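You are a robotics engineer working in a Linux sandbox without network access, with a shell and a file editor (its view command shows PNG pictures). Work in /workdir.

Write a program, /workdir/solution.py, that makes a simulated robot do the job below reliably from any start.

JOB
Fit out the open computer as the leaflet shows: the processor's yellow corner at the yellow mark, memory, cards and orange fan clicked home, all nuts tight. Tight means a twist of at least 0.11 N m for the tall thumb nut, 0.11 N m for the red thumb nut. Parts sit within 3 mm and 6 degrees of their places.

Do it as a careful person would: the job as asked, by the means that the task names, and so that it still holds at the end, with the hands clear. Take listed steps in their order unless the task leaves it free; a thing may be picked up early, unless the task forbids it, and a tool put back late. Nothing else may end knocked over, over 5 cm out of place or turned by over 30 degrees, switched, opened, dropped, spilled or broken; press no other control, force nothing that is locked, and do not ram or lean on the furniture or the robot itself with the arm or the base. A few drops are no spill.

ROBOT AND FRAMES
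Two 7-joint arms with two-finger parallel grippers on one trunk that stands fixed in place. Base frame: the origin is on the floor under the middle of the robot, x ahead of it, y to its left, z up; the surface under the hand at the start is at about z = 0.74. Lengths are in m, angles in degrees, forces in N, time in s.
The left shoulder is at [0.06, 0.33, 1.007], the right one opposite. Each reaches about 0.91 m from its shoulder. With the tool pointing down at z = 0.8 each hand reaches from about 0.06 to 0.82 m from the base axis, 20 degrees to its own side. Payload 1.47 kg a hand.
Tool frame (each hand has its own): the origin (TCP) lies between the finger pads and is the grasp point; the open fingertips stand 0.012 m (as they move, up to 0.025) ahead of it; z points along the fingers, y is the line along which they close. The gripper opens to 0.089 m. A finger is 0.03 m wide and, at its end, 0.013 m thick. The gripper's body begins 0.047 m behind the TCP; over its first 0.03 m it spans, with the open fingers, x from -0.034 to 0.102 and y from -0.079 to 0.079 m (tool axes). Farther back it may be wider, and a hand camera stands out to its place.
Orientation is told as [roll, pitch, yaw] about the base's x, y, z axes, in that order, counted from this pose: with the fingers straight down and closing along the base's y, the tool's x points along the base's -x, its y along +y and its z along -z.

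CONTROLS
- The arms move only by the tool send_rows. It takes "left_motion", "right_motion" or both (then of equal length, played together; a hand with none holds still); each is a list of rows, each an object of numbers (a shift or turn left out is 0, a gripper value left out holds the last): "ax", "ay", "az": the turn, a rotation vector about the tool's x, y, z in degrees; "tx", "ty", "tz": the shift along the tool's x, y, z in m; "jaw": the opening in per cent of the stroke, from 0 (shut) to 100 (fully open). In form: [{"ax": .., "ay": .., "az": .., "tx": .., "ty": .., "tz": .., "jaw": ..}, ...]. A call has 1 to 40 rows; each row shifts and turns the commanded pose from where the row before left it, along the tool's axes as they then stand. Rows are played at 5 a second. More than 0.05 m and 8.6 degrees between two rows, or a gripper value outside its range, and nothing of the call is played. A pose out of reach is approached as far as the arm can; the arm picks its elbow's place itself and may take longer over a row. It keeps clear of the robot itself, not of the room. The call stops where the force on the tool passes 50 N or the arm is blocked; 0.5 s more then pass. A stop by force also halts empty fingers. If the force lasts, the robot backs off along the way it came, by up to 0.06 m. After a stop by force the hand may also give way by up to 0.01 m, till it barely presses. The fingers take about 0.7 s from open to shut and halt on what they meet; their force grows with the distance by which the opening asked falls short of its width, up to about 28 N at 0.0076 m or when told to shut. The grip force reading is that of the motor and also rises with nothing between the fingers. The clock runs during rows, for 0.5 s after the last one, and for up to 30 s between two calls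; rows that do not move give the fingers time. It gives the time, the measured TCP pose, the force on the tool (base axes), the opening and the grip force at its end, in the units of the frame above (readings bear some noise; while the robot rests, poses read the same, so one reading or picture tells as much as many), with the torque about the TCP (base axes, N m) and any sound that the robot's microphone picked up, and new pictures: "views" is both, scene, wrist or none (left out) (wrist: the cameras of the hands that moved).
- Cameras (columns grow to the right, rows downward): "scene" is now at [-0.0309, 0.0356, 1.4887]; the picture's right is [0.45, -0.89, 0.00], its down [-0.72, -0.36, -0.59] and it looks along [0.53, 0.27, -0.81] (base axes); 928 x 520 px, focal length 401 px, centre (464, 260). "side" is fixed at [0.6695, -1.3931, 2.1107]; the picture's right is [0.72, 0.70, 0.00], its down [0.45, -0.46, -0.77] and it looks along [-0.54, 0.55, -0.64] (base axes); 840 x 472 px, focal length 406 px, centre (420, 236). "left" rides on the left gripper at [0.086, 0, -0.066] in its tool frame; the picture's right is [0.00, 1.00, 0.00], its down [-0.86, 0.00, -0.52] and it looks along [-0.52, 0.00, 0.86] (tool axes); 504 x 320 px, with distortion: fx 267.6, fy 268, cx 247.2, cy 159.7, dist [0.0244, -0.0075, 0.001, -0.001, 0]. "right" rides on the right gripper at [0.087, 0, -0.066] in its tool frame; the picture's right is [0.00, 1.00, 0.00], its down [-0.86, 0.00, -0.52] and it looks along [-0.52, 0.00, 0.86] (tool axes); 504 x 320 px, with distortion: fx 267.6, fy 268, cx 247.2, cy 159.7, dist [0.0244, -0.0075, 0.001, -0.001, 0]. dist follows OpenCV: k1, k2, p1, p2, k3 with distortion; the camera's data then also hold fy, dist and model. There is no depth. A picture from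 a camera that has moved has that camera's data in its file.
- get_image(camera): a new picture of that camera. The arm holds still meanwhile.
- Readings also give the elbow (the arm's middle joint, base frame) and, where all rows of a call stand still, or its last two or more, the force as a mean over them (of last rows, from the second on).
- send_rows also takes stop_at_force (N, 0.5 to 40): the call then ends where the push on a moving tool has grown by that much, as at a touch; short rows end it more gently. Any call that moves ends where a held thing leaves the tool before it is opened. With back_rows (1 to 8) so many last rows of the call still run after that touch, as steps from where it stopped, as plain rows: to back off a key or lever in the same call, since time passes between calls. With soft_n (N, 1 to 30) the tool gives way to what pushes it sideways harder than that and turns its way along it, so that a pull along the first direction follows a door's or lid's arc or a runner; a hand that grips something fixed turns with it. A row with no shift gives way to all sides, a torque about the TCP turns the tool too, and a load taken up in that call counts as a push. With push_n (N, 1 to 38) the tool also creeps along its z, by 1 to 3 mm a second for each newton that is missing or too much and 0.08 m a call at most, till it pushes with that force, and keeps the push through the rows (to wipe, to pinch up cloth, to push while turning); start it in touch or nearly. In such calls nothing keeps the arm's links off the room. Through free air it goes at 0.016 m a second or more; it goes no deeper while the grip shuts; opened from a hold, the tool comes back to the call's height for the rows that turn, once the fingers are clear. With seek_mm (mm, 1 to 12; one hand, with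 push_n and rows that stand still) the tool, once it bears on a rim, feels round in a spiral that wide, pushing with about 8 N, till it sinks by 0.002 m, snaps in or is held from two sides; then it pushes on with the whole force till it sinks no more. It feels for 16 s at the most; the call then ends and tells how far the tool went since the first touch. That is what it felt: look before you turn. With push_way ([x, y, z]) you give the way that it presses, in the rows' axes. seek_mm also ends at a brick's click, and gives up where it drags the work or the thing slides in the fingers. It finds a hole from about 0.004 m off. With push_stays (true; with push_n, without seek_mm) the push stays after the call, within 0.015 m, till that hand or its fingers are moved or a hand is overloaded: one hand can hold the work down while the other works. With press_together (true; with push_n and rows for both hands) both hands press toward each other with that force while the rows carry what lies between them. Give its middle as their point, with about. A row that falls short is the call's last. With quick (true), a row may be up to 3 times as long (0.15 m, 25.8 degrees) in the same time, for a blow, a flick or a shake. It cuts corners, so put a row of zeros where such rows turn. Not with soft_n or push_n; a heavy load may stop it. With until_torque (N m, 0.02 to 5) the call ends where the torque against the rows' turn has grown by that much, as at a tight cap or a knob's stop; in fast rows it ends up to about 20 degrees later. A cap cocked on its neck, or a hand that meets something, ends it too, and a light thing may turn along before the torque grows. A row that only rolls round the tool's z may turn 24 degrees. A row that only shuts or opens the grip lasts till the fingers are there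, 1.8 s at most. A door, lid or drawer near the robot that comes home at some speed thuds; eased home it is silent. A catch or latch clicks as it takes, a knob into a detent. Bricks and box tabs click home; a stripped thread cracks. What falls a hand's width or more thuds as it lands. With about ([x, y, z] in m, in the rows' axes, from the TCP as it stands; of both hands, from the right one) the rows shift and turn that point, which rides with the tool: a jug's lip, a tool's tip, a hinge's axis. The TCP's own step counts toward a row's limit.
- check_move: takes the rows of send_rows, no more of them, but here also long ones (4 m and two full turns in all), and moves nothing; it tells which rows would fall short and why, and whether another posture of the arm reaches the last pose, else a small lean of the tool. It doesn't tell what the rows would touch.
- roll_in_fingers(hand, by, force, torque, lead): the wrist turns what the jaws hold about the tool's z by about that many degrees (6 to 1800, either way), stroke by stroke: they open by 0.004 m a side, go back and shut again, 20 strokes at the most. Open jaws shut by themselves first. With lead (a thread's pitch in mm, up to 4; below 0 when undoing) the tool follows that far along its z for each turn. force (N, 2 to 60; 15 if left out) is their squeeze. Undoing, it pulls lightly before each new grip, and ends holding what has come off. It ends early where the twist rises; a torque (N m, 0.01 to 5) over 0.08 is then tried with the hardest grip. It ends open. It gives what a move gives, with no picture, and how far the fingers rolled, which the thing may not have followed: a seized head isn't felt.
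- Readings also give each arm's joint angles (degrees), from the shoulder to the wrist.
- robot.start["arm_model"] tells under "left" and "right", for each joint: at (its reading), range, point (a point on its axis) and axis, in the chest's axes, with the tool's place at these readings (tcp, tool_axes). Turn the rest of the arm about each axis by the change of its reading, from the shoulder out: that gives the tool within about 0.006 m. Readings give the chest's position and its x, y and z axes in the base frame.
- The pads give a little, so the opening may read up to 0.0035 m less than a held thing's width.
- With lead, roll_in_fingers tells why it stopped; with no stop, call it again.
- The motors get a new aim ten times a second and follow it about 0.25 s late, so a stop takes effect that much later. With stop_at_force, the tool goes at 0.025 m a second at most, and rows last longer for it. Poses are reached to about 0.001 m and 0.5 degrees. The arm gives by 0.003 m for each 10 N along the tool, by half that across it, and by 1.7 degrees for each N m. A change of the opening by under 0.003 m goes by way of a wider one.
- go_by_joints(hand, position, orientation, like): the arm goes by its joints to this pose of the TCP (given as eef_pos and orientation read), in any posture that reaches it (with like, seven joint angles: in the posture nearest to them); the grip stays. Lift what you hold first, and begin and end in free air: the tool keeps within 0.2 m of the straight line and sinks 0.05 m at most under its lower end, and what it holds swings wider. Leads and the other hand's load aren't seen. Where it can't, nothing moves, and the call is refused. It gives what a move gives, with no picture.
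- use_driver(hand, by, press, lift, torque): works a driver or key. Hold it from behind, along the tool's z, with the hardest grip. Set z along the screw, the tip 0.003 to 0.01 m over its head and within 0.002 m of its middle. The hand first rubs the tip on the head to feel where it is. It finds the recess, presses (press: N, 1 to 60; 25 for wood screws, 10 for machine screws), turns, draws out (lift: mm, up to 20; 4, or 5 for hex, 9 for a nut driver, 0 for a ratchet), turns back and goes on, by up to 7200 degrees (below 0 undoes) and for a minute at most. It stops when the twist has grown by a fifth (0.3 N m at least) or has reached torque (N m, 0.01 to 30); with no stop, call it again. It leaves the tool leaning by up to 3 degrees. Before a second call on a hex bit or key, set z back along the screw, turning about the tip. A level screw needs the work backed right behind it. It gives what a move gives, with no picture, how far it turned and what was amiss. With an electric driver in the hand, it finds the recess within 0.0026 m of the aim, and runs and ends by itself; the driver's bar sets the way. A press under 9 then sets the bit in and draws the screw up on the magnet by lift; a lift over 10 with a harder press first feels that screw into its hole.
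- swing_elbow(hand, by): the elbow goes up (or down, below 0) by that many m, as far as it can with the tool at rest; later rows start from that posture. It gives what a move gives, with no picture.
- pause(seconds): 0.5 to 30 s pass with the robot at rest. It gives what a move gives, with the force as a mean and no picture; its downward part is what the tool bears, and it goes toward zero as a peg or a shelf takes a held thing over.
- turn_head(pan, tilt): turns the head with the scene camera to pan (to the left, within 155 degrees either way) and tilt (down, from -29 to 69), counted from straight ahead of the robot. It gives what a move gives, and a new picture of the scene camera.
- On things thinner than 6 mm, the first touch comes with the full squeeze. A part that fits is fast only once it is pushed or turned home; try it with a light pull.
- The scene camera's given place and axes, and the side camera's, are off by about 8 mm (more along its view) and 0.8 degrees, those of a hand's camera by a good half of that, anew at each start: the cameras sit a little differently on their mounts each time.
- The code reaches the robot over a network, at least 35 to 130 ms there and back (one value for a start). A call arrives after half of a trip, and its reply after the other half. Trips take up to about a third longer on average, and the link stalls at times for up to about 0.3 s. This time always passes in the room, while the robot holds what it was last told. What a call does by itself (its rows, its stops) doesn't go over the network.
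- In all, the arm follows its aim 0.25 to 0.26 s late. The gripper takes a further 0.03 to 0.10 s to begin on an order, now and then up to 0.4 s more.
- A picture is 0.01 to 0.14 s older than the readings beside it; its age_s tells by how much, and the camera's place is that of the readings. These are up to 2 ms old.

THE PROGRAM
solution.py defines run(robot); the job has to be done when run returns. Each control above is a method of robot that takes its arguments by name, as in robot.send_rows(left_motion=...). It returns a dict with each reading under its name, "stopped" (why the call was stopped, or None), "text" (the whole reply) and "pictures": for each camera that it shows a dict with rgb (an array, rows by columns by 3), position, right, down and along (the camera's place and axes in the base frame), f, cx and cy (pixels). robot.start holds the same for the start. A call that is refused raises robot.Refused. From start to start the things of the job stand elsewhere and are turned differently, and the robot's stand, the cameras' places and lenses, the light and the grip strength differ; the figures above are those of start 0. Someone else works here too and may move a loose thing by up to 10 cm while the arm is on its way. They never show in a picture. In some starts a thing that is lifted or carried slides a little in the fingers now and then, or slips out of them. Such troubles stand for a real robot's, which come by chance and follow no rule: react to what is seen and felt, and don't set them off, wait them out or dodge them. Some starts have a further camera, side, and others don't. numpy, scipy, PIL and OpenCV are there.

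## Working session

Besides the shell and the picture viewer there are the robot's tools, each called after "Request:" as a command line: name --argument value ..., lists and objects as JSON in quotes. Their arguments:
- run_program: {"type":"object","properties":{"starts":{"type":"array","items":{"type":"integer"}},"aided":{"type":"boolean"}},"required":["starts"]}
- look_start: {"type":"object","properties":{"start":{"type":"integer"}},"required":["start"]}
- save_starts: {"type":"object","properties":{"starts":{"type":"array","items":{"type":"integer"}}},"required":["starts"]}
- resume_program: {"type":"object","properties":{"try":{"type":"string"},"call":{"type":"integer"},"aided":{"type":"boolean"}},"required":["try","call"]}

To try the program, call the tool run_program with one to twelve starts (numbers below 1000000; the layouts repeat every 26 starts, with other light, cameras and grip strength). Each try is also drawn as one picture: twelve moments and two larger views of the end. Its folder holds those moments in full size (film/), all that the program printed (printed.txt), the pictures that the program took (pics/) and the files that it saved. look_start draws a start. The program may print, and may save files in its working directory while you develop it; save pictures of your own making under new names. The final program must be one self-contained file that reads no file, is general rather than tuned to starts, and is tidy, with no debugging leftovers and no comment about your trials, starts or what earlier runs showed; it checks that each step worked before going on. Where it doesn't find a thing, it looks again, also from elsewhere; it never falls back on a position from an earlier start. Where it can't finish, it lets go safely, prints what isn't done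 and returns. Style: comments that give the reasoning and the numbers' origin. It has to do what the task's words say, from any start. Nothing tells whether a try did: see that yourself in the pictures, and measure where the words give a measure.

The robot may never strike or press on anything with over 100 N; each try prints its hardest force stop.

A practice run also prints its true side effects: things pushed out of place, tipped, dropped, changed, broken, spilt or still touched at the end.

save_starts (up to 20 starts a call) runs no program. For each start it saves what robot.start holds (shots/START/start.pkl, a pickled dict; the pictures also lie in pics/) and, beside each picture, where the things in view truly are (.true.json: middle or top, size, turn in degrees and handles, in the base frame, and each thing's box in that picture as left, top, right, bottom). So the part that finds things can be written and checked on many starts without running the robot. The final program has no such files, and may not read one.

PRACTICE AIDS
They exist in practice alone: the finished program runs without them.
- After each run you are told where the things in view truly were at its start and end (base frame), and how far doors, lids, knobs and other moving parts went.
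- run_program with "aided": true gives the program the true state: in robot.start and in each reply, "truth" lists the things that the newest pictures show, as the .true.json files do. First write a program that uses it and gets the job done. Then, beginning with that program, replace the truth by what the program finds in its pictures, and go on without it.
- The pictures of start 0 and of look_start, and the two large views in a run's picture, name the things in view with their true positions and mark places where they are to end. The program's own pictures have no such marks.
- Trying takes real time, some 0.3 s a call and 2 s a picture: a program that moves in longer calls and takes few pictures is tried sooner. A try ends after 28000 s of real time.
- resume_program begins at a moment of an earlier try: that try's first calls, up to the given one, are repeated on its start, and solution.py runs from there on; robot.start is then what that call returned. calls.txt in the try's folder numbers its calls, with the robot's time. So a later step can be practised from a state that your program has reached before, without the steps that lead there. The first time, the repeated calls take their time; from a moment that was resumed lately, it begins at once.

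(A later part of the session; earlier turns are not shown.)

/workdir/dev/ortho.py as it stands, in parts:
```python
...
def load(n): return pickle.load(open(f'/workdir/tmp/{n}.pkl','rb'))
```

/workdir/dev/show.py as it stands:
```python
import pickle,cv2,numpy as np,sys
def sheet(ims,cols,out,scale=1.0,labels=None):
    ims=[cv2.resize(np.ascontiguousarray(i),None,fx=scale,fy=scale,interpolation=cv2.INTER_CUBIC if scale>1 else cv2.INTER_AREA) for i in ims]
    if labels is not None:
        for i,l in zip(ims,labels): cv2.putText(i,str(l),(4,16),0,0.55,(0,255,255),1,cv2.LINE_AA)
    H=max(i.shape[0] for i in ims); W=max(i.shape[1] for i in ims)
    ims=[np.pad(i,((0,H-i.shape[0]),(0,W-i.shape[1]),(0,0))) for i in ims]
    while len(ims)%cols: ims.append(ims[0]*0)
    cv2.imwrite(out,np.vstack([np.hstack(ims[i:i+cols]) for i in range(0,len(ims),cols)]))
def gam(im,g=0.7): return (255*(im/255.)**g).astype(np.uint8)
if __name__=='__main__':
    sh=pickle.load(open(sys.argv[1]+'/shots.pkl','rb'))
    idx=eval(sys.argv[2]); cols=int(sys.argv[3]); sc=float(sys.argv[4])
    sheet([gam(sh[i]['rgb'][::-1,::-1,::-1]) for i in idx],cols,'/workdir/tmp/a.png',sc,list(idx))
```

```bash
cd /workdir; grep -v "^goj\|^move" runs/013_start89/log.txt | cut -c1-260; echo; grep -v "^goj\|^move" runs/013_start11/log.txt | cut -c1-300;  python dev/show.py runs/013_start89 "range(0,24)" 4 0.9
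```

```text
== heat sink {'name': 'heat sink', 'centre': [0.531, 0.113, 0.757], 'size': [0.12, 0.054, 0.035], 'yaw': 2.0, 'tilt': 0, 'foot_top_z': [0.74, 0.775], 'box': [-9, 142, 20, 176]}
  jaw 0.075 case [215.6  64.4 189.3] [0.0, -0.1, -177.9] F [0.6, 0.6, -0.5] [-0.01, -0.01, -0.1] T [0.03, -0.05, 0.01] w 0.0747 0.1 dt 1.0 
  stopped case [218.5  65.3  74.5] [-0.1, 0.0, -178.0] F [-0.8, -1.4, -0.5] None T [-0.02, 0.0, 0.04] w 0.0748 0.0 dt 1.1 stopped in row 2 (left hand): the force on the tool changed by as much as was asked; the commanded pose now lies on the row's line, as far
  jaw 0 case [217.9  65.5  74.7] [-0.1, 0.0, -178.0] F [-0.3, 0.9, 0.0] [0.06, -0.36, -0.08] T [0.01, -0.02, 0.0] w 0.0003 22.9 dt 1.2 
  lifted case [222.   64.8 219. ] [-0.1, 0.0, -177.9] F [-0.3, 0.0, -0.4] None T [0.03, 0.03, 0.0] w 0.0003 23.4 dt 13.2 
  stopped case [214.6  65.1  59.2] [0.0, -0.1, -177.8] F [0.0, -0.9, -0.3] None T [0.0, 0.01, -0.01] w 0.0003 22.7 dt 1.5 stopped in row 5 (left hand): the force on the tool changed by as much as was asked; the commanded pose now lies on the row's line, as far
  jaw 0.075 case [214.3  66.1  60.9] [-0.3, 0.1, -177.8] F [0.3, -1.9, 2.9] [0.08, -4.49, 0.98] T [0.2, 0.02, 0.02] w 0.0747 0.1 dt 1.4 
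== orange fan {'name': 'orange fan', 'centre': [0.571, 0.008, 0.749], 'size': [0.06, 0.06, 0.019], 'yaw': -92.0, 'tilt': 0, 'foot_top_z': [0.74, 0.759], 'box': [-13, 157, 4, 190]}
  jaw 0.08 case [318.2 108.3 189.8] [0.1, 0.0, 88.2] F [-0.7, -0.1, -0.4] [0.01, 0.08, -0.33] T [0.01, 0.01, -0.02] w 0.08 0.1 dt 1.0 
  stopped case [317.8 108.5  47.7] [0.3, 0.0, 88.1] F [0.8, -0.3, 0.5] None T [0.0, 0.02, -0.03] w 0.08 0.0 dt 1.6 stopped in row 5 (left hand): the force on the tool changed by as much as was asked; the commanded pose now lies on the row's line, as far along 
  jaw 0 case [318.8 107.8  47.1] [0.0, -0.3, 88.0] F [-0.2, -0.1, -0.9] [1.66, 1.19, 6.44] T [-0.04, 0.0, 0.01] w 0.0 22.8 dt 1.5 
  lifted case [319.2 106.  222.2] [-0.1, -0.2, 88.0] F [0.4, 0.3, -0.1] None T [-0.03, -0.04, -0.01] w 0.0 23.2 dt 62.0 
refused [0.42       0.21696044 1.04282846] [  0. -55.  90.] it found no way there; nothing moved
refused [0.42 0.25 1.  ] [ 0.  0. 90.] it found no way there; nothing moved
  stopped case [318.5 109.3  43.7] [0.0, 0.0, 87.9] F [0.0, 0.0, -0.1] None T [0.0, 0.02, 0.02] w 0.0 23.1 dt 1.5 stopped in row 5 (left hand): the force on the tool changed by as much as was asked; the commanded pose now lies on the row's line, as far along a
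  jaw 0.08 case [317.8 108.6  41.9] [0.0, 0.1, 87.9] F [0.5, -0.1, -0.1] [0.91, 0.33, -0.22] T [-0.03, 0.04, 0.02] w 0.0801 0.0 dt 2.2 
== tall thumb nut {'name': 'tall thumb nut', 'centre': [0.728, 0.178, 0.763], 'size': [0.018, 0.018, 0.047], 'yaw': -135.0, 'tilt': 0, 'foot_top_z': [0.74, 0.787], 'box': [81, 229, 100, 251]}
  jaw 0.04 case [142.4 259.8 189.8] [0.2, 0.2, -179.9] F [-0.9, 0.4, 0.6] [0.0, -0.22, -0.01] T [-0.02, 0.02, -0.03] w 0.0404 0.0 dt 0.9 
  jaw 0 case [142.7 258.6  63.9] [0.2, 0.2, -179.9] F [0.5, 0.2, 0.6] [-0.03, 0.01, 0.01] T [0.01, 0.0, 0.04] w 0.0177 27.8 dt 1.2 
  lifted case [142.2 259.6 218.9] [0.2, 0.2, -179.9] F [0.3, -0.1, -0.3] None T [0.0, 0.03, -0.05] w 0.0177 27.6 dt 105.8 
refused [0.42       0.21696044 1.02267598] [  0. -55.  90.] it found no way there; nothing moved
refused [0.42       0.28099492 0.98554683] [-2.54444375e-14  5.00000000e+01  9.00000000e+01] it found no way there; nothing moved
refused [0.42 0.25 1.  ] [ 0.  0. 90.] it found no way there; nothing moved
  jaw 0.04 case [142.6 258.6  61.1] [0.2, 0.0, 179.8] F [0.1, 0.8, 0.5] [-0.07, 0.07, 0.14] T [0.0, 0.02, 0.01] w 0.0399 0.1 dt 1.7 

== memory stick {'name': 'memory stick', 'centre': [0.401, 0.61, 0.768], 'size': [0.006, 0.133, 0.033], 'yaw': -1.0, 'tilt': 0, 'foot_top_z': [0.752, 0.785], 'box': [269, 81, 362, 92]}
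  jaw 0.022 case [-278.   -83.4  190.7] [0.0, 0.0, 89.0] F [0.1, 0.0, 0.7] [0.07, -0.02, -0.27] T [0.01, 0.01, 0.02] w 0.0217 0.0 dt 1.1 
  jaw 0 case [-277.7  -83.1   57.7] [0.0, 0.0, 89.0] F [0.3, -0.7, 0.0] [0.11, 0.01, 0.08] T [0.05, 0.01, 0.05] w 0.0063 27.7 dt 0.9 
  lifted case [-277.3  -82.5  220.9] [0.1, 0.1, 89.0] F [0.4, 0.1, 0.1] None T [-0.04, 0.0, 0.01] w 0.0063 27.7 dt 20.2 
  stopped case [-277.3  -82.6   72. ] [0.2, 0.1, 89.1] F [0.5, -0.6, 0.5] None T [-0.06, 0.01, -0.04] w 0.0063 27.3 dt 1.3 stopped in row 4 (left hand): the force on the tool changed by as much as was asked; the commanded pose now lies on the row's line, as far along as the tool got
  jaw 0.022 case [-277.3  -82.6   72. ] [0.2, 0.1, 89.1] F [0.5, 0.4, -0.4] [0.04, -0.04, 0.16] T [-0.01, -0.02, -0.04] w 0.0219 0.1 dt 1.4 
== graphics card {'name': 'graphics card', 'centre': [0.52, 0.616, 0.784], 'size': [0.146, 0.017, 0.064], 'yaw': -91.0, 'tilt': 0, 'foot_top_z': [0.752, 0.816], 'box': [266, 149, 362, 175]}
  jaw 0.03 case [-287.1   36.2  189.6] [0.0, -0.2, 89.0] F [0.3, -0.8, -0.7] [-0.11, -0.03, -0.26] T [-0.01, -0.04, -0.01] w 0.0299 0.1 dt 0.9 
  jaw 0 case [-286.7   34.9   87.8] [0.0, -0.2, 89.0] F [-0.5, -1.0, -0.1] [-0.27, -0.2, 0.29] T [-0.01, 0.02, 0.0] w 0.0149 28.2 dt 1.1 
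  lifted case [-288.    36.8  219.9] [0.1, -0.2, 89.0] F [0.4, -0.2, -1.0] None T [-0.02, 0.0, -0.02] w 0.0149 27.9 dt 64.2 
  stopped case [-287.8   35.1   89.6] [0.0, 0.1, 89.0] F [0.2, 0.2, -1.7] None T [0.02, 0.02, -0.01] w 0.0149 27.9 dt 2.1 stopped in row 6 (left hand): the force on the tool changed by as much as was asked; the commanded pose now lies on the row's line, as far along as the tool got
  jaw 0.03 case [-287.9   35.3   89.9] [0.0, 0.1, 89.0] F [0.0, 0.1, -0.5] [-0.09, -0.11, -0.48] T [0.0, 0.0, 0.02] w 0.0303 0.1 dt 1.0 
```

View /workdir/tmp/a.png

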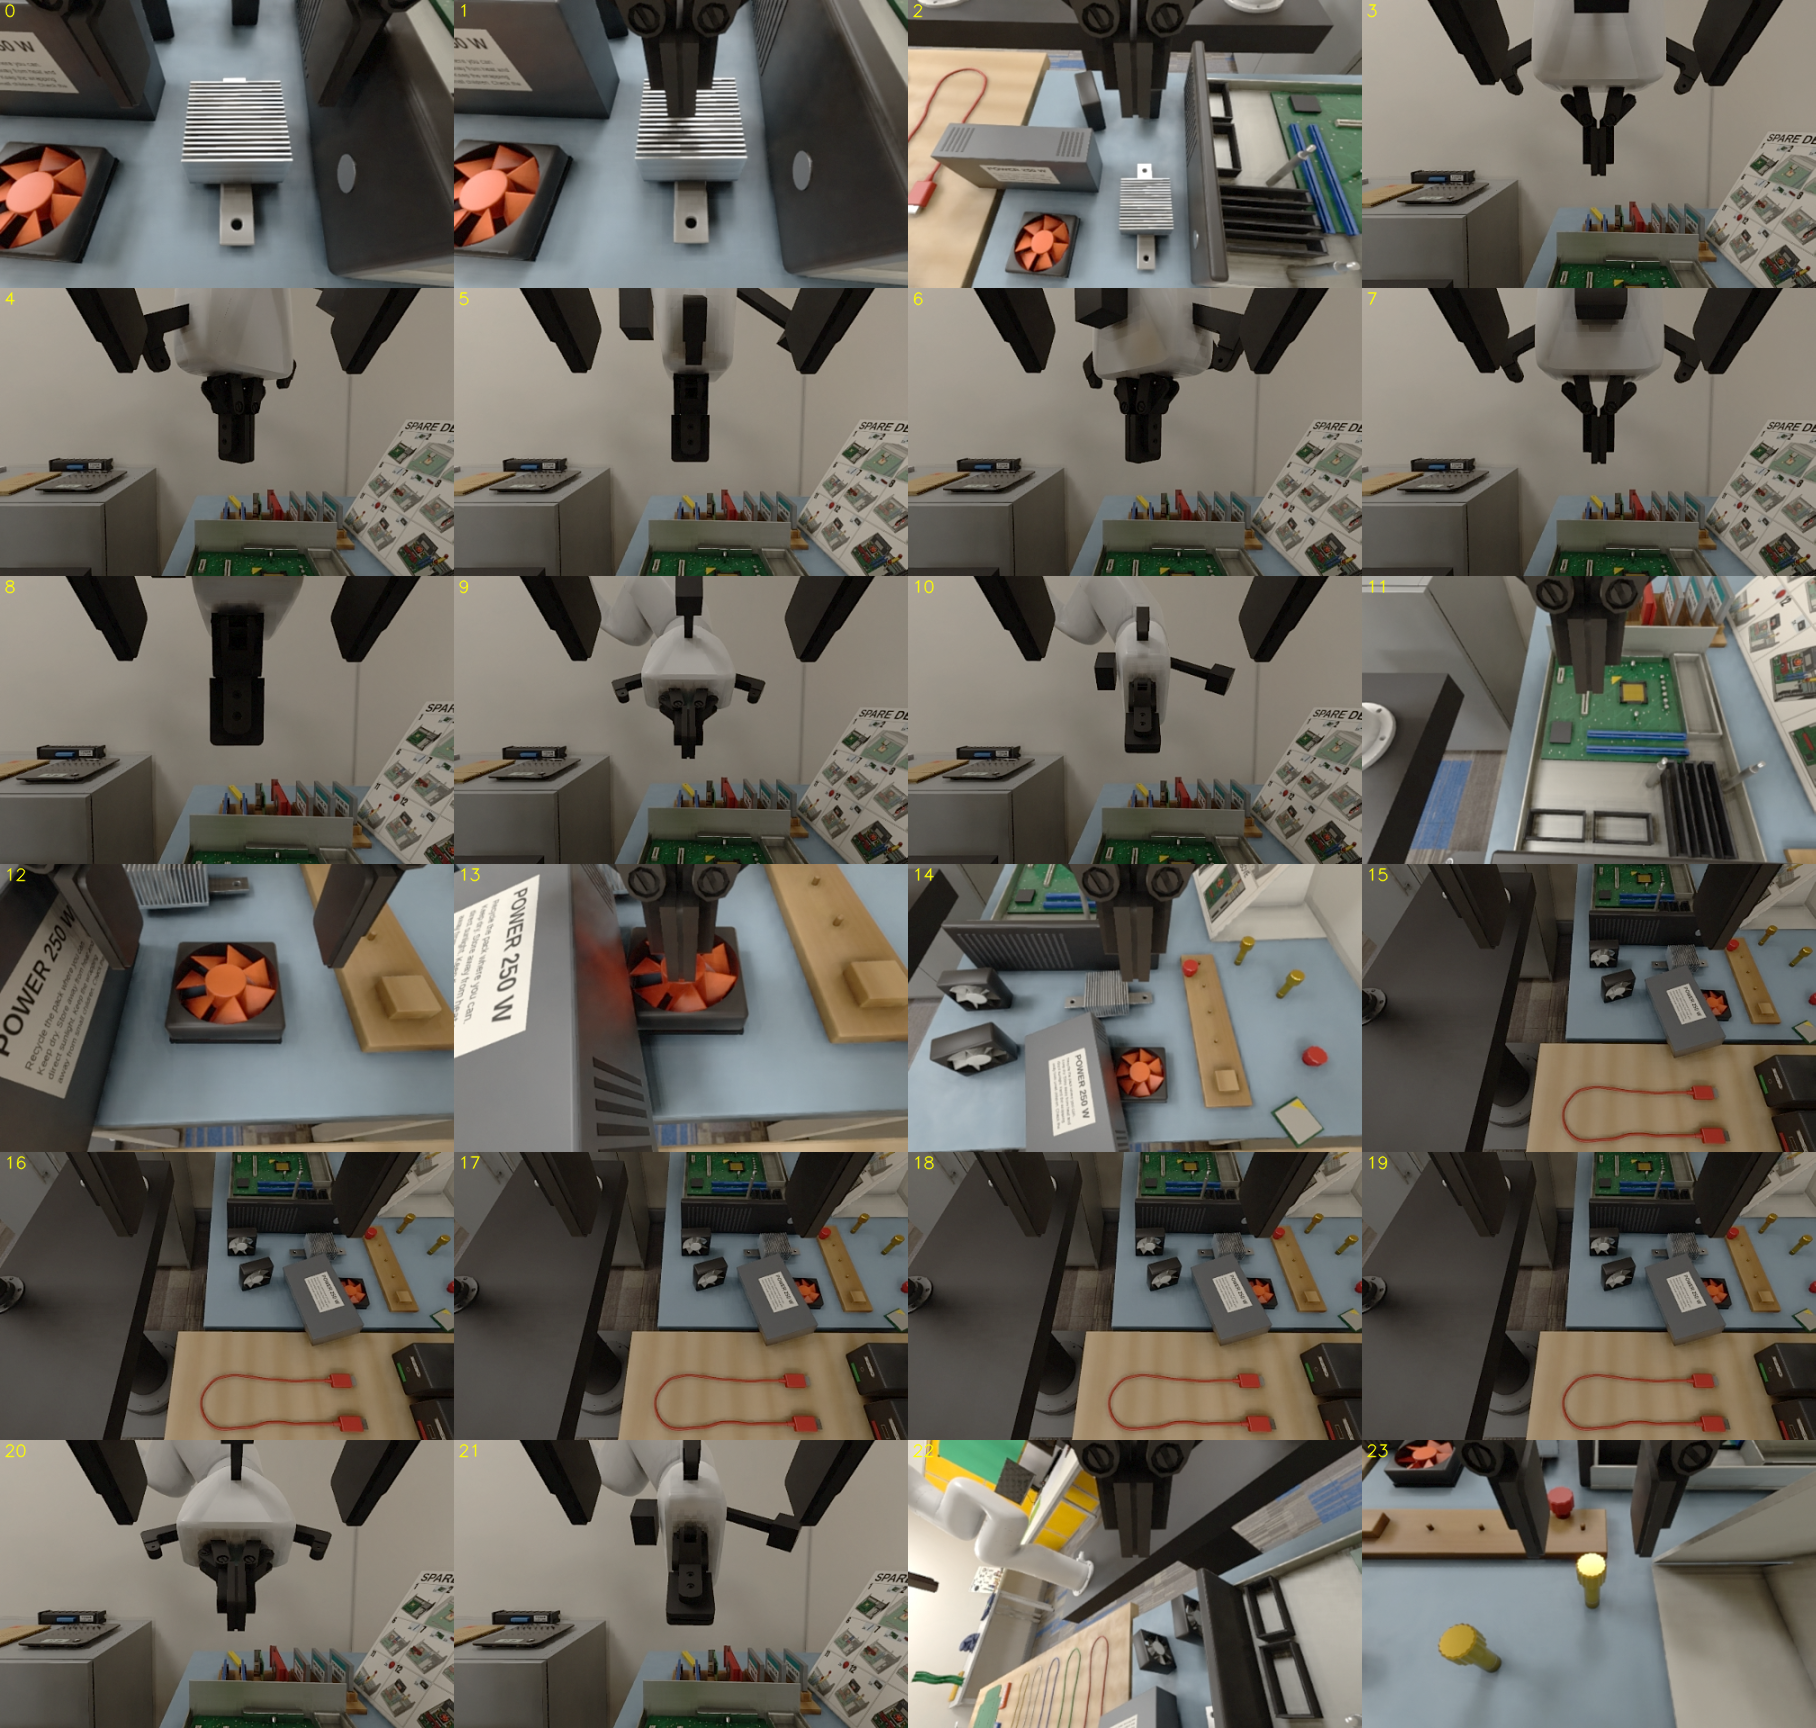

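```bash
cd /workdir; python dev/show.py runs/013_start11 "[0,2,3,5,8,9,10,12,14,15,16,17,18,19,20,21,22,23]" 3 1.2;  cp tmp/a.png tmp/b.png; python dev/show.py runs/013_start193 "[0,2,3,5,8,10,12,14,15,17,20,21]" 3 1.2
```

```text
(no output)
```

View /workdir/tmp/b.png

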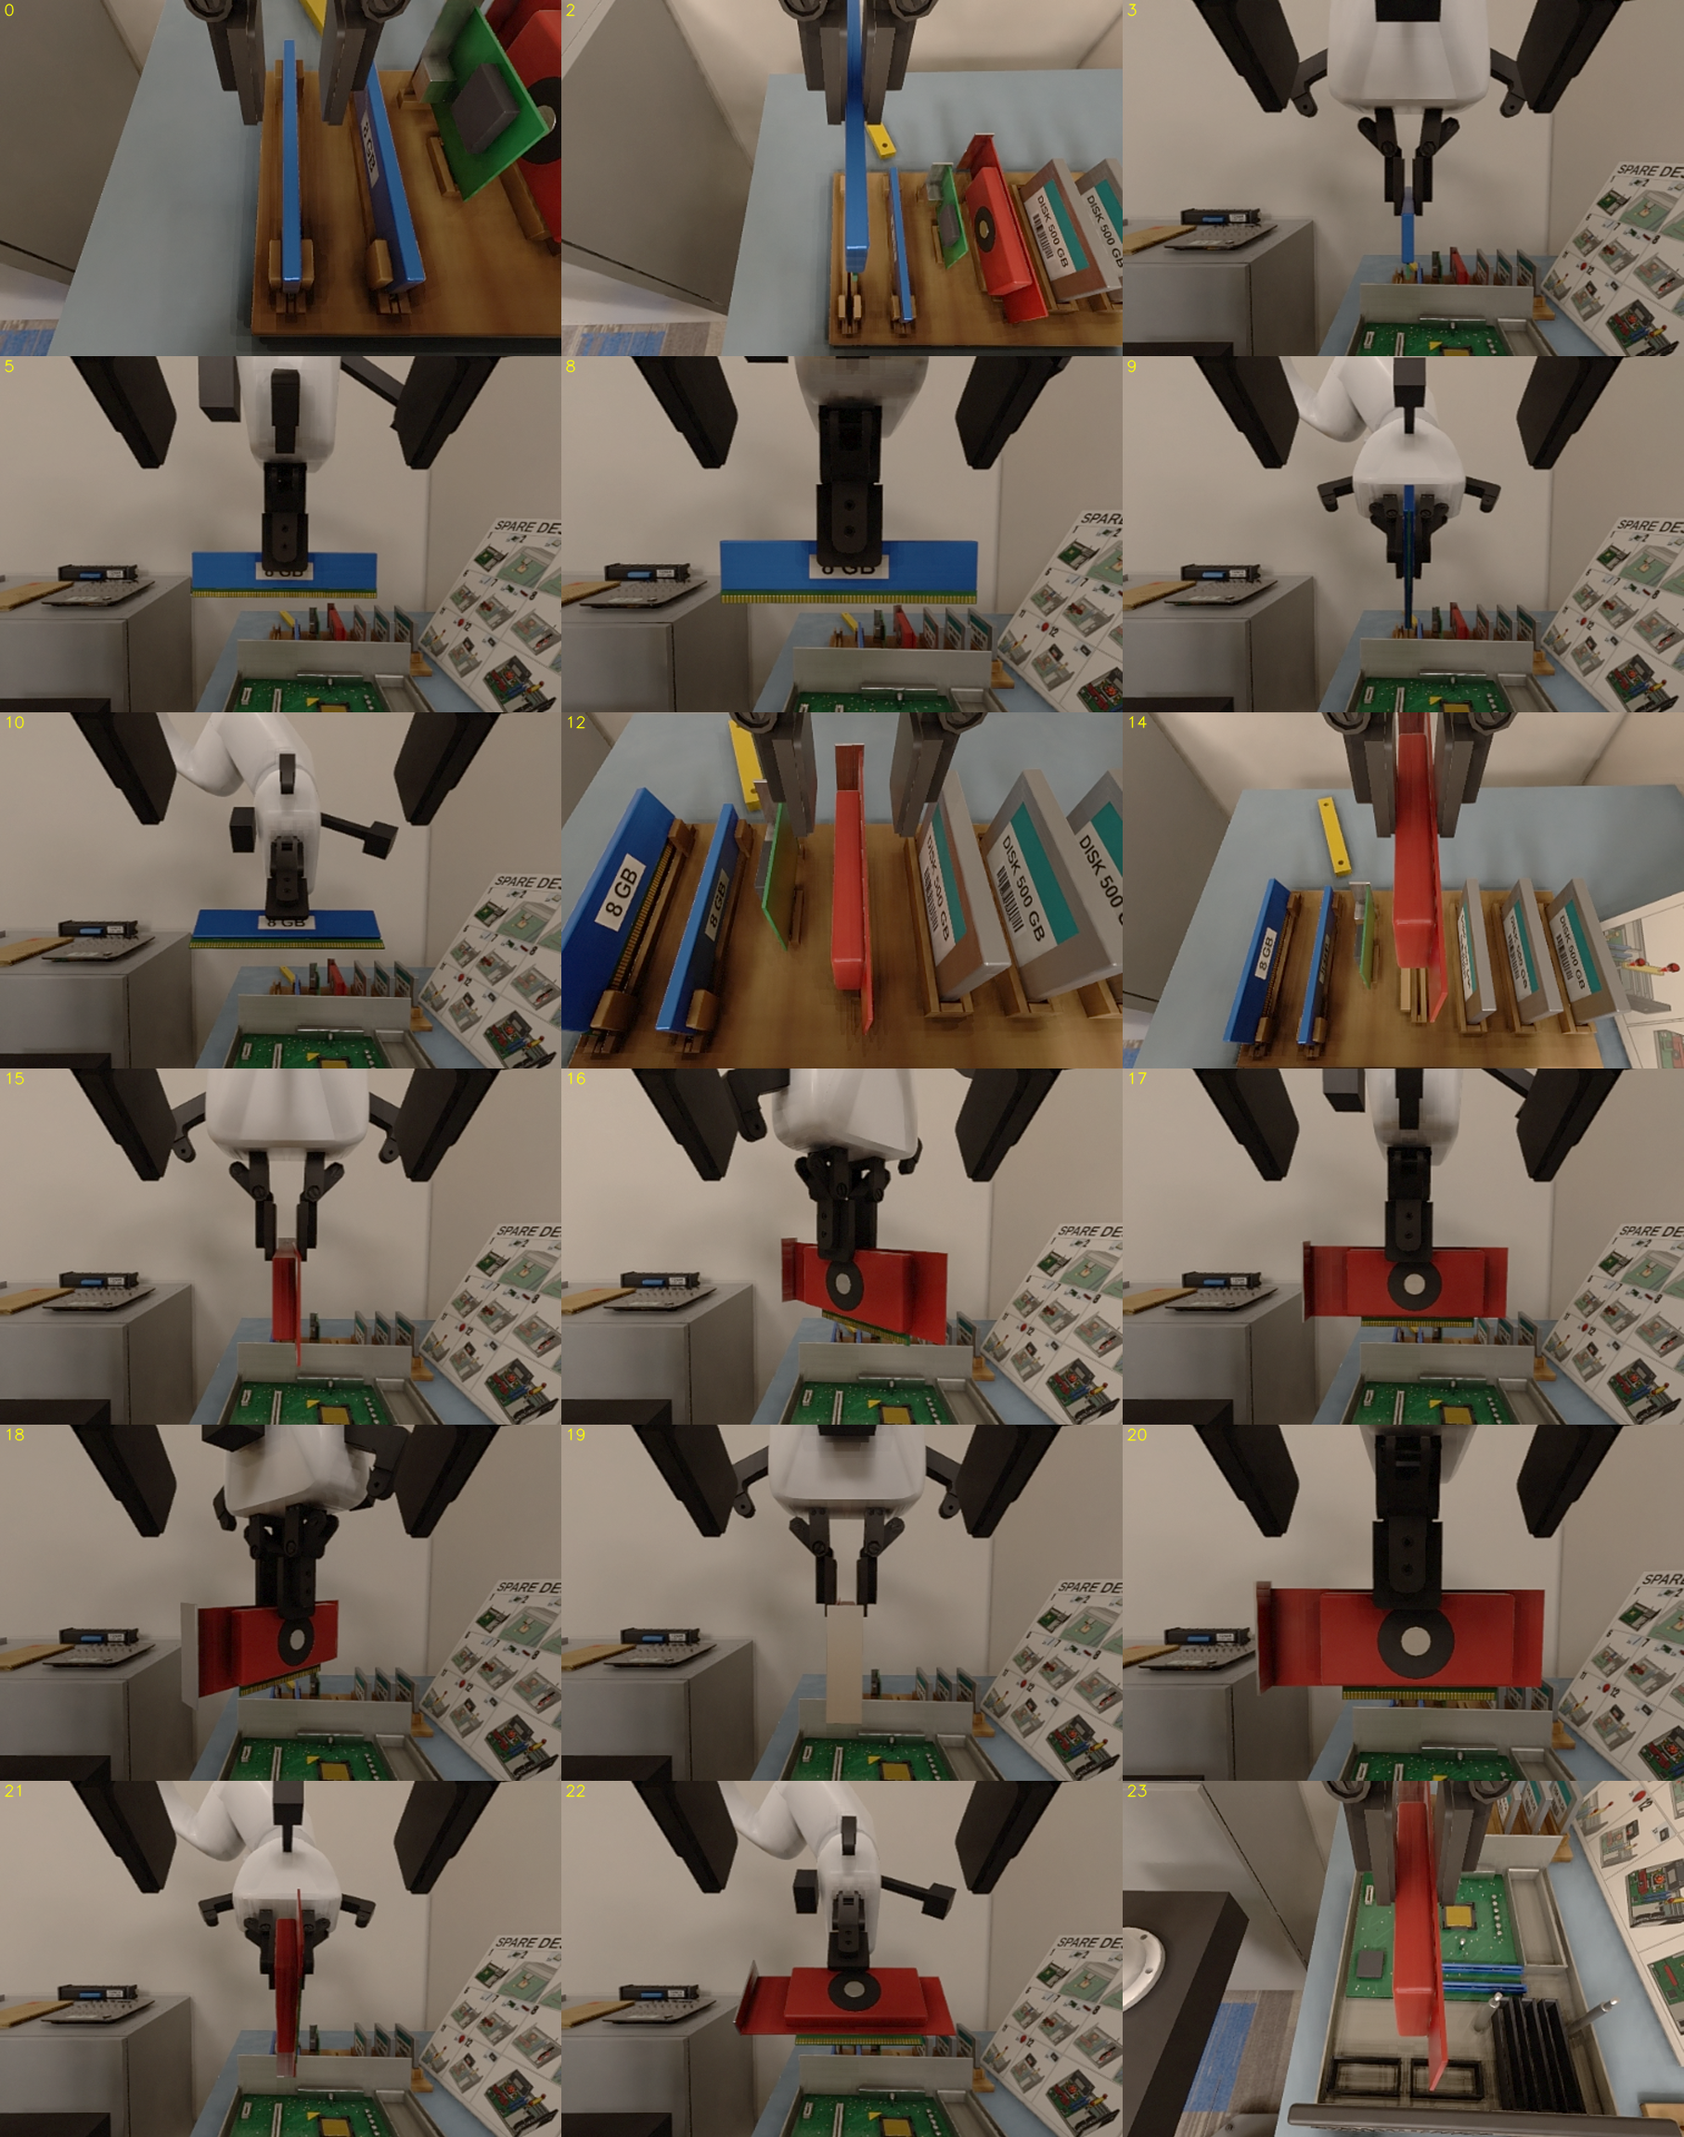

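View /workdir/tmp/a.png

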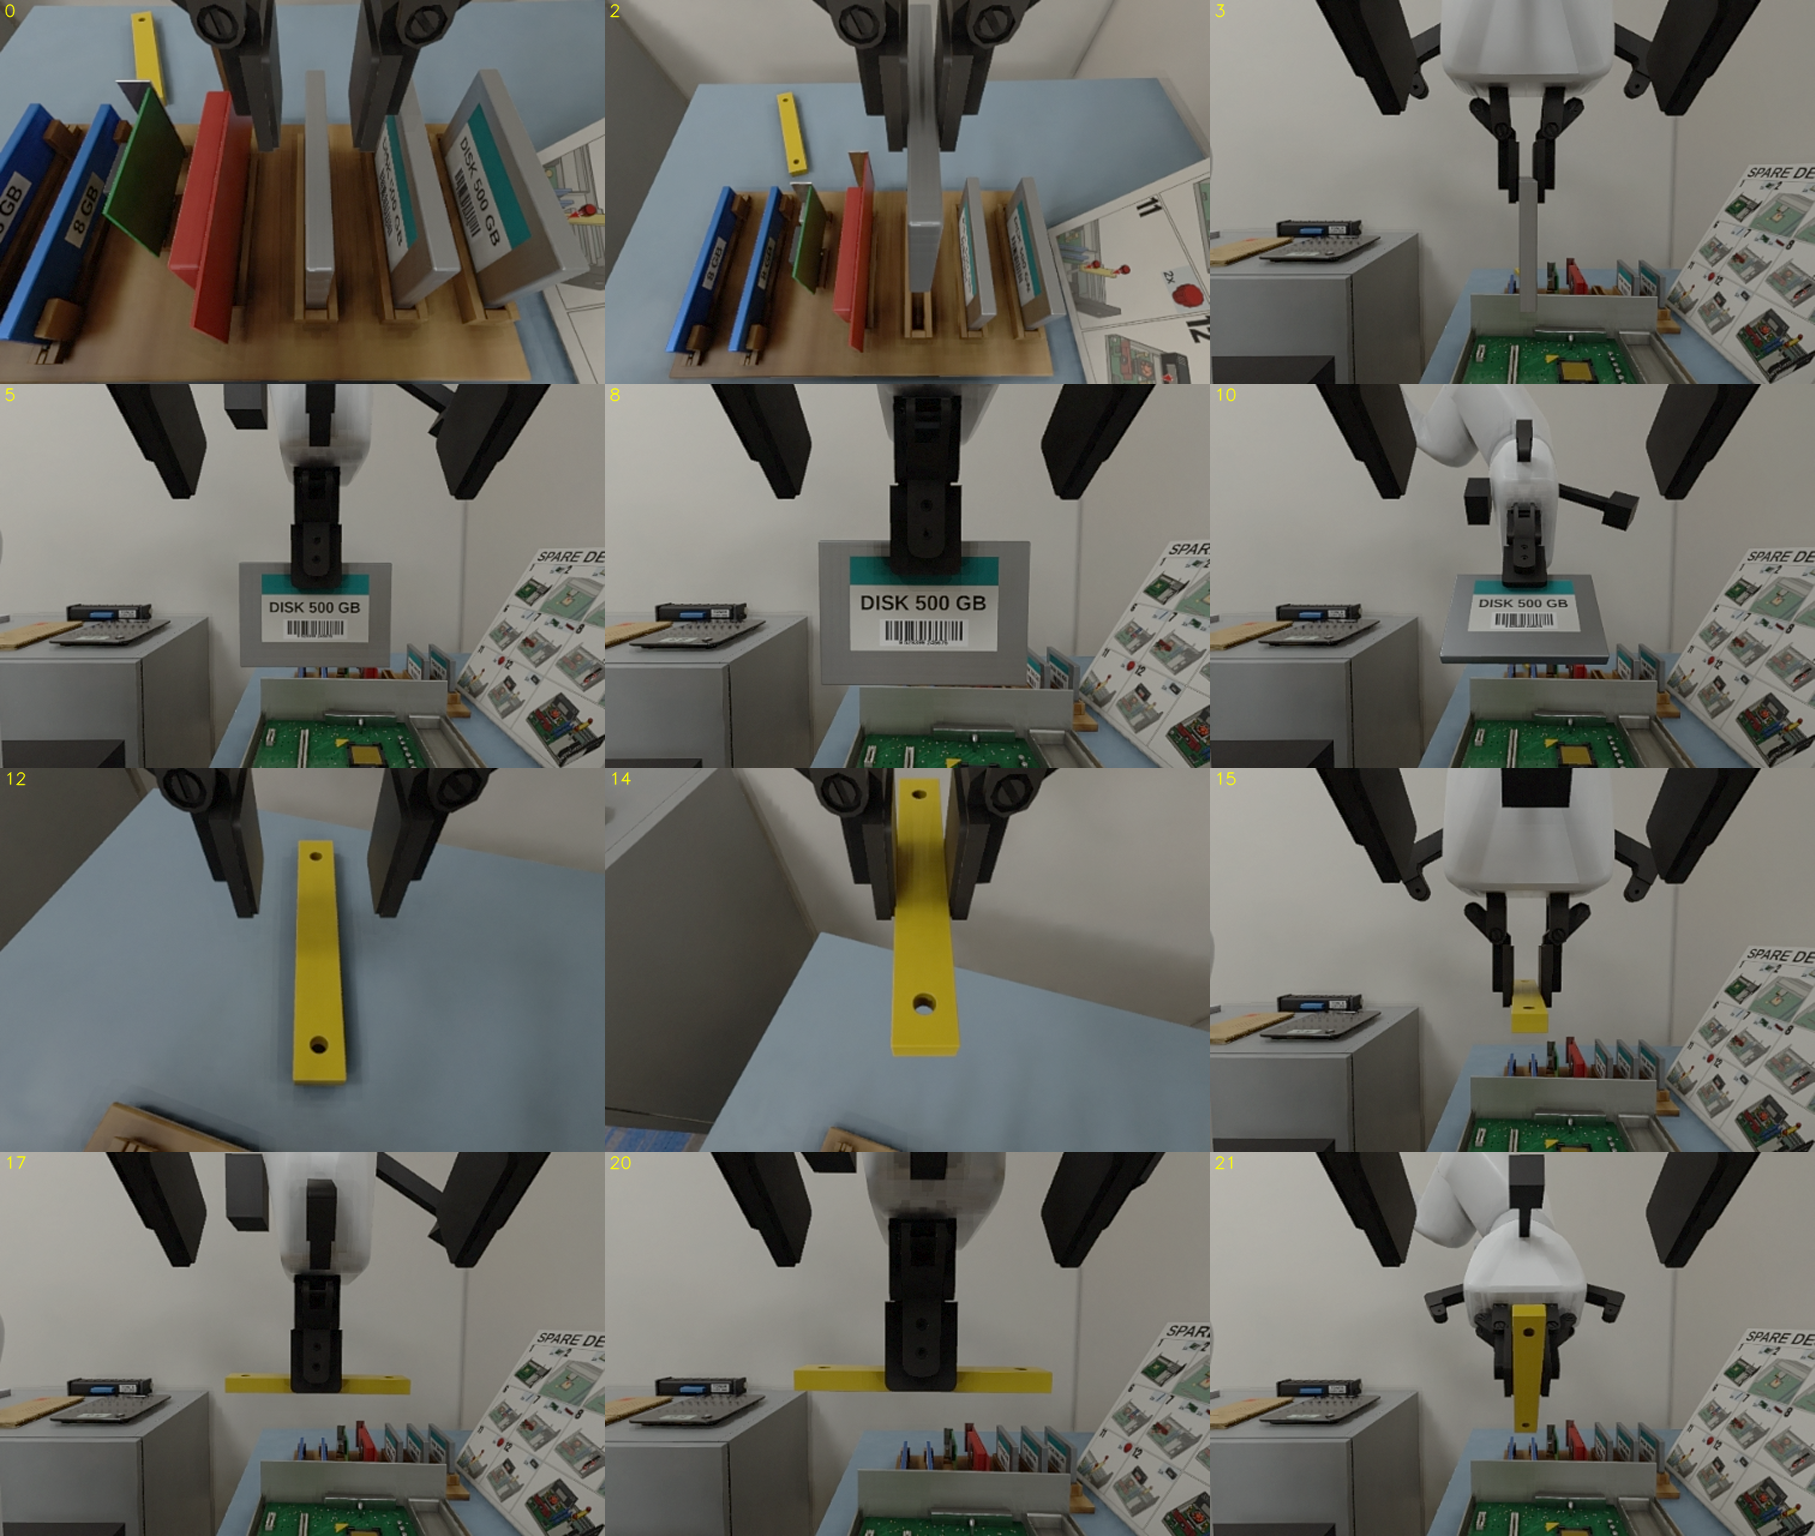

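```bash
cd /workdir; grep -v "^goj\|^move" runs/013_start139/log.txt | cut -c1-200; grep -v "^goj\|^move" runs/013_start141/log.txt | cut -c1-200; grep "lifted" runs/013_start193/log.txt; python - <<'E'
import pickle,sys
sys.path.insert(0,'dev')
from show import *
L=lambda n:pickle.load(open(f'runs/013_start{n}/shots.pkl','rb'))
a,b,c=L(89),L(139),L(141)
print(len(a),len(b),len(c))
def cr(p): return gam(p['rgb'][::-1,::-1,::-1][20:260,130:380])
ims=[cr(a[i]) for i in(25,26,28,31,32)]+[cr(b[i]) for i in(0,2,3,5,8,9)]+[cr(c[i]) for i in(2,5,9,16)]
sheet(ims,5,'tmp/a.png',1.4)
E
```

```text
== processor {'name': 'processor', 'centre': [0.655, -0.022, 0.742], 'size': [0.038, 0.038, 0.005], 'yaw': -168.0, 'tilt': 0, 'foot_top_z': [0.74, 0.744]}
  jaw 0.05 case [322.1 107.3 189.2] [0.1, 0.1, -167.9] F [0.0, 0.0, -0.7] [0.06, -0.2, 0.04] T [-0.03, 0.0, -0.03] w 0.05 0.0 dt 2.0 
  stopped case [321.5 107.8  23.2] [0.0, 0.0, -167.9] F [0.1, -0.7, 0.4] None T [0.02, -0.03, 0.01] w 0.05 0.4 dt 2.3 stopped in row 7 (left hand): the force on the tool changed by as much as was aske
  jaw 0 case [321.9 106.8  26.3] [0.1, 0.3, -168.0] F [0.3, -1.3, 3.3] [0.63, -0.07, 3.69] T [0.07, 0.07, -0.01] w 0.0334 24.8 dt 1.5 
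  lifted case [324.9 109.9 220.4] [0.0, 0.0, -167.9] F [-0.6, 0.2, -0.5] None T [0.0, 0.02, 0.03] w 0.0334 24.2 dt 16.6 
refused [0.42       0.21696044 1.04058624] [  0. -55.  90.] it found no way there; nothing moved
refused [0.42       0.26727486 0.9919446 ] [-2.54444375e-14  5.00000000e+01  9.00000000e+01] it found no way there; nothing moved
refused [0.42 0.25 1.  ] [ 0.  0. 90.] it found no way there; nothing moved
  stopped case [321.4 107.8  27. ] [0.0, 0.0, -168.0] F [-0.5, -0.6, 0.2] None T [-0.04, -0.04, -0.01] w 0.0328 24.7 dt 1.9 stopped in row 6 (left hand): the force on the tool changed by as much as wa
  jaw 0.05 case [321.4 107.8  26.9] [0.0, 0.0, -168.0] F [-0.1, 0.4, -0.6] [0.03, 0.01, 0.25] T [-0.03, 0.03, 0.01] w 0.0499 0.0 dt 1.4 
== case fan {'name': 'case fan', 'centre': [0.391, 0.035, 0.77], 'size': [0.025, 0.06, 0.06], 'yaw': -71.0, 'tilt': 0, 'foot_top_z': [0.74, 0.8]}
  jaw 0.05 case [297.4 -72.7 188.8] [0.1, 0.1, -161.1] F [-0.4, 0.0, 0.4] [0.2, -0.02, -0.12] T [0.01, 0.02, -0.01] w 0.0498 0.0 dt 1.0 
  jaw 0 case [296.2 -73.3  70. ] [0.1, 0.2, -161.1] F [0.3, 0.1, 0.0] [-0.11, 0.37, 0.31] T [-0.01, -0.03, -0.03] w 0.0249 23.2 dt 1.0 
  lifted case [297.9 -76.9 218.9] [0.0, 0.1, -161.1] F [-0.5, 0.8, -0.7] None T [0.0, -0.04, 0.01] w 0.0249 22.9 dt 16.4 
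refused [0.42       0.21696044 1.02328523] [  0. -55.  90.] it found no way there; nothing moved
refused [0.42       0.28052821 0.98576446] [-2.54444375e-14  5.00000000e+01  9.00000000e+01] it found no way there; nothing moved
refused [0.42 0.25 1.  ] [ 0.  0. 90.] it found no way there; nothing moved
  stopped case [297.3 -72.6  75.2] [0.0, 0.0, -161.2] F [0.1, 0.2, 0.2] None T [-0.02, 0.0, 0.03] w 0.0249 22.8 dt 1.8 stopped in row 6 (left hand): the force on the tool changed by as much as was ask
  jaw 0.05 case [297.3 -72.6  75.1] [0.0, 0.0, -161.2] F [0.1, 0.0, 0.4] [-0.08, -0.24, -0.03] T [0.01, 0.0, 0.02] w 0.0499 0.1 dt 1.0 
== power supply {'name': 'power supply', 'centre': [0.49, -0.018, 0.781], 'size': [0.15, 0.04, 0.082], 'yaw': 89.0, 'tilt': 0, 'foot_top_z': [0.74, 0.821]}
  jaw 0.07 case [347.2  28.7 190.8] [0.1, -0.1, 89.1] F [0.3, 0.1, -0.3] [0.05, 0.25, 0.07] T [0.02, 0.0, -0.02] w 0.07 0.1 dt 0.9 
  jaw 0 case [347.7  28.   74. ] [0.2, -0.2, 89.2] F [0.0, 0.2, -0.7] [-0.13, 0.19, -0.08] T [-0.08, 0.03, 0.04] w 0.0403 22.6 dt 1.6 
  lifted case [349.7  28.6 219.9] [0.2, -0.2, 89.2] F [-0.5, -1.0, -5.4] None T [0.03, 0.02, -0.03] w 0.0403 23.2 dt 56.1 
  stopped case [347.6  30.7 105.2] [-0.1, 0.1, 89.2] F [0.1, -1.2, 1.7] None T [0.0, 0.03, 0.01] w 0.0 12.4 dt 0.8 stopped in row 1 (left hand): the force on the tool changed by as much as was asked; 
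  jaw 0.07 case [347.6  30.7 104.7] [-0.1, 0.0, 89.2] F [0.0, -0.5, 0.1] [0.12, 0.06, 0.37] T [0.02, 0.01, -0.01] w 0.0702 0.0 dt 1.8 
  lifted case [-278.5   83.7  221.5] [0.1, 0.2, 89.1] F [-0.8, -0.6, -1.7] None T [0.01, -0.03, 0.01] w 0.0095 23.0 dt 20.2 
  lifted case [-441.2  -61.5  219.6] [0.2, 0.2, 107.2] F [-0.1, 0.1, -0.4] None T [-0.02, -0.02, 0.02] w 0.0183 22.5 dt 65.6 
33 10 22
```

View /workdir/tmp/a.png

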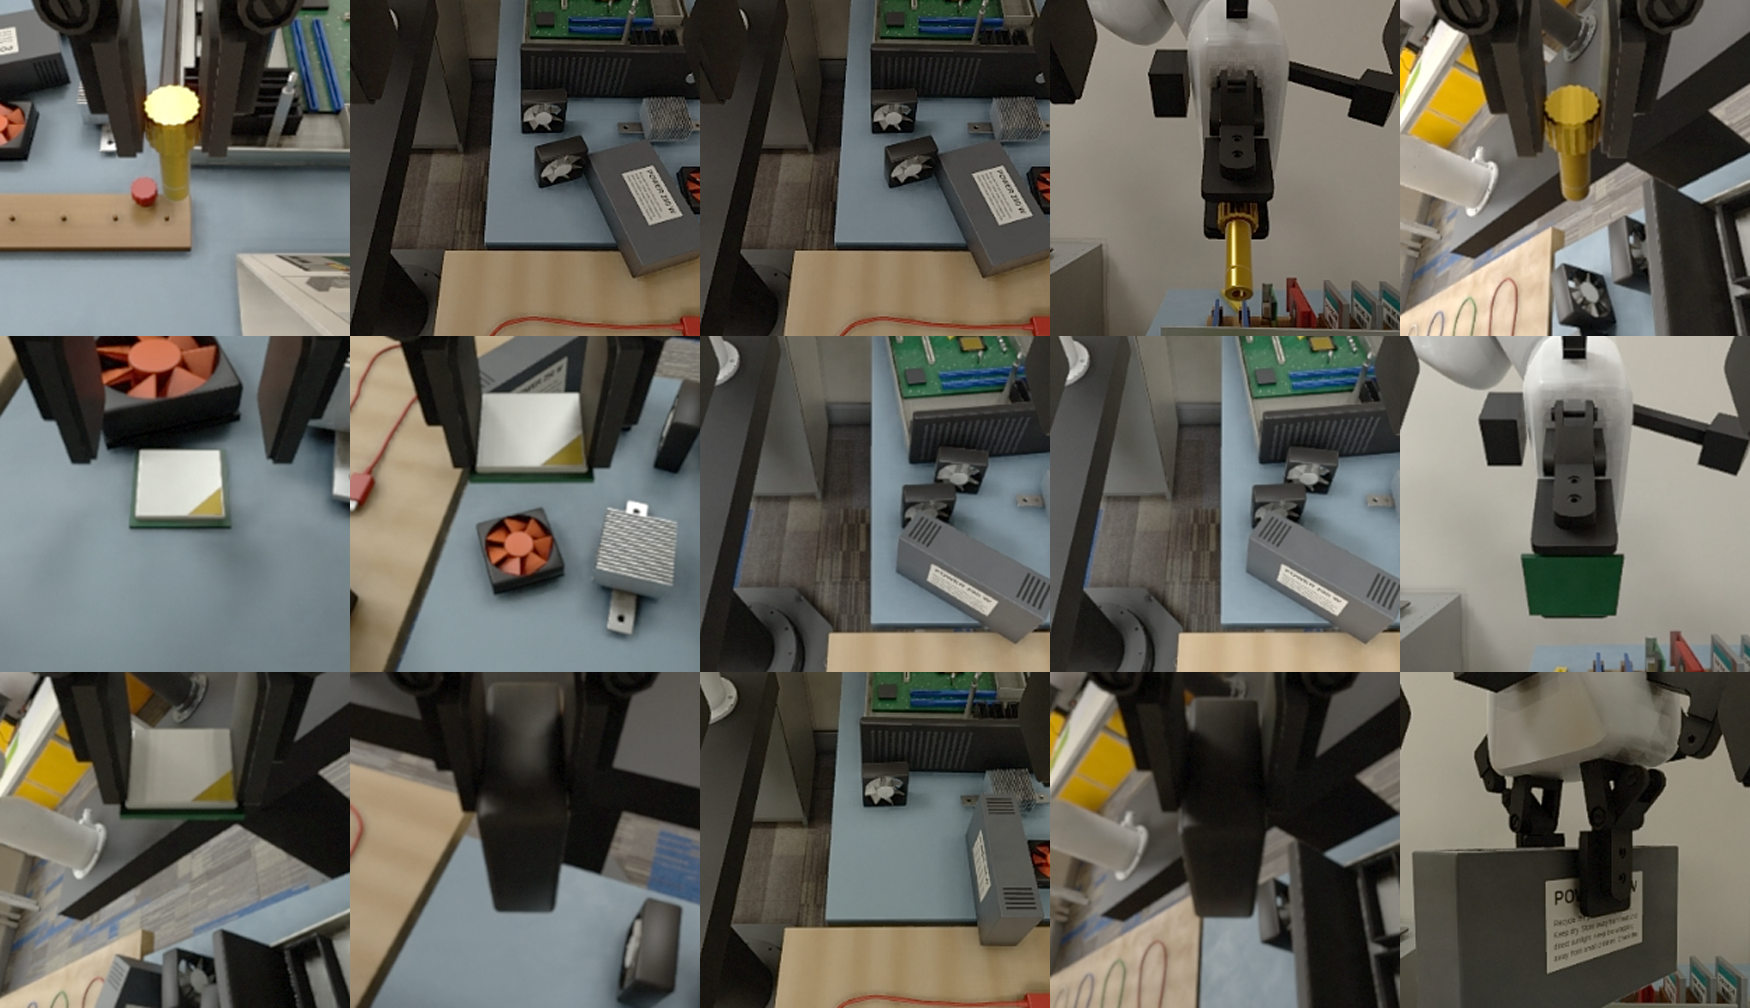

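```bash
cd /workdir; sed -n '/power supply/,$p' runs/013_start141/log.txt | cut -c1-520 | tail -12; tail -8 runs/013_start141/calls.txt | cut -c1-200; grep -A6 -m1 "jaw 0.05" runs/013_start139/log.txt | cut -c1-400
```

```text
move right [0.42   0.1486 1.0433] [  0. -55.  90.] err [ 0.  -0.4 -1. ] [0.1 0.2 0.1] F [0.0, 0.1, 1.2] w 0.089 None dt 1.1
move right [0.42   0.1486 1.0433] [  0. -55.  90.] err [ 0.2 -0.2 -1.4] [0.1 0.2 0.1] F [0.2, 0.1, -0.5] w 0.089 None dt 0.8
goj left [0.42   0.2767 0.9875] [-0. 50. 90.] err [-1.9 -0.  -0. ] [ 0.3  0.1 -0.1] F [-0.6, 0.2, -6.1] w 0.0403 None dt 3.5
goj left [0.42   0.2767 0.9875] [ 50.   0. 180.] err [-1.8 -0.5 -0.3] [-0.1 -0.2 -0.1] F [0.3, 0.4, -6.1] w 0.0403 None dt 2.6
goj left [0.42 0.25 1.  ] [ 0.  0. 90.] err [0.9 0.2 1.1] [-0.2  0.   0. ] F [0.4, -0.3, -5.3] w 0.0403 None dt 2.2
goj right [ 0.35 -0.15  1.08] [ 0.  0. 90.] err [ 1.2  0.1 -0.3] [ 0.2 -0.1  0.1] F [0.2, 0.3, -0.3] w 0.089 None dt 2.3
goj left [ 0.49  -0.018  0.96 ] [ 0.  0. 89.] err [-0.7 -1.  -0.7] [ 0.   0.2 -0. ] F [-0.6, -0.4, -5.5] w 0.0403 None dt 1.8
move left [ 0.49   -0.018   0.8399] [ 0.  0. 89.] err [ 1.9  0.8 -0.2] [0.  0.1 0.1] F [0.1, -0.2, -7.1] w 0.0403 None dt 1.5
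move left [ 0.49   -0.018   0.8129] [ 0.  0. 89.] err [ 2.5 -0.5 32.3] [-0.1 -0.1  0.2] F [0.1, -1.2, 1.7] w 0.0 stopped in row 1 (left hand): the force on the tool changed by as much as was asked; the commanded pose now lies on the row's line, as far along as the tool got dt 0.8
  stopped case [347.6  30.7 105.2] [-0.1, 0.1, 89.2] F [0.1, -1.2, 1.7] None T [0.0, 0.03, 0.01] w 0.0 12.4 dt 0.8 stopped in row 1 (left hand): the force on the tool changed by as much as was asked; the commanded pose now lies on the row's line, as far along as the tool got
  jaw 0.07 case [347.6  30.7 104.7] [-0.1, 0.0, 89.2] F [0.0, -0.5, 0.1] [0.12, 0.06, 0.37] T [0.02, 0.01, -0.01] w 0.0702 0.0 dt 1.8 
move left [ 0.4925 -0.0185  0.95  ] [ 0.  0. 89.] err [-2.4 -0.5 -1.3] [-0.1 -0.1  0.3] F [-0.1, -0.2, -0.7] w 0.0699 None dt 1.2
64 81.6 s go_by_joints
65 83.9 s go_by_joints
66 83.9 s get_image
67 85.7 s go_by_joints
68 87.2 s send_rows
69 88.0 s send_rows
70 89.8 s send_rows
71 91.0 s send_rows
  jaw 0.05 case [322.1 107.3 189.2] [0.1, 0.1, -167.9] F [0.0, 0.0, -0.7] [0.06, -0.2, 0.04] T [-0.03, 0.0, -0.03] w 0.05 0.0 dt 2.0 
move left [ 0.655  -0.022   0.7941] [   0.    0. -168.] err [ 2.1 -0.2  1.3] [-0.1 -0.   0.1] F [-0.3, 0.1, 0.5] w 0.05 None dt 1.3
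move left [ 0.655  -0.022   0.7601] [   0.    0. -168.] err [-0.2  0.5  3.1] [0.  0.  0.1] F [0.1, -0.7, 0.4] w 0.05 stopped in row 7 (left hand): the force on the tool changed by as much as was asked; the commanded pose now lies on the row's line, as far along as the tool got dt 2.3
  stopped case [321.5 107.8  23.2] [0.0, 0.0, -167.9] F [0.1, -0.7, 0.4] None T [0.02, -0.03, 0.01] w 0.05 0.4 dt 2.3 stopped in row 7 (left hand): the force on the tool changed by as much as was asked; the commanded pose now lies on the row's line, as far along as the tool got
  jaw 0 case [321.9 106.8  26.3] [0.1, 0.3, -168.0] F [0.3, -1.3, 3.3] [0.63, -0.07, 3.69] T [0.07, 0.07, -0.01] w 0.0334 24.8 dt 1.5 
move left [ 0.6548 -0.0215  0.7932] [   0.    0. -168.] err [-0.8 -1.1 -0.4] [0.  0.  0.1] F [-0.5, 0.4, 0.7] w 0.0334 None dt 1.4
move left [ 0.6548 -0.0215  0.96  ] [   0.    0. -168.] err [ 2.5 -3.1  0.4] [0.  0.  0.1] F [-0.6, 0.2, -0.5] w 0.0334 None dt 1.8
```

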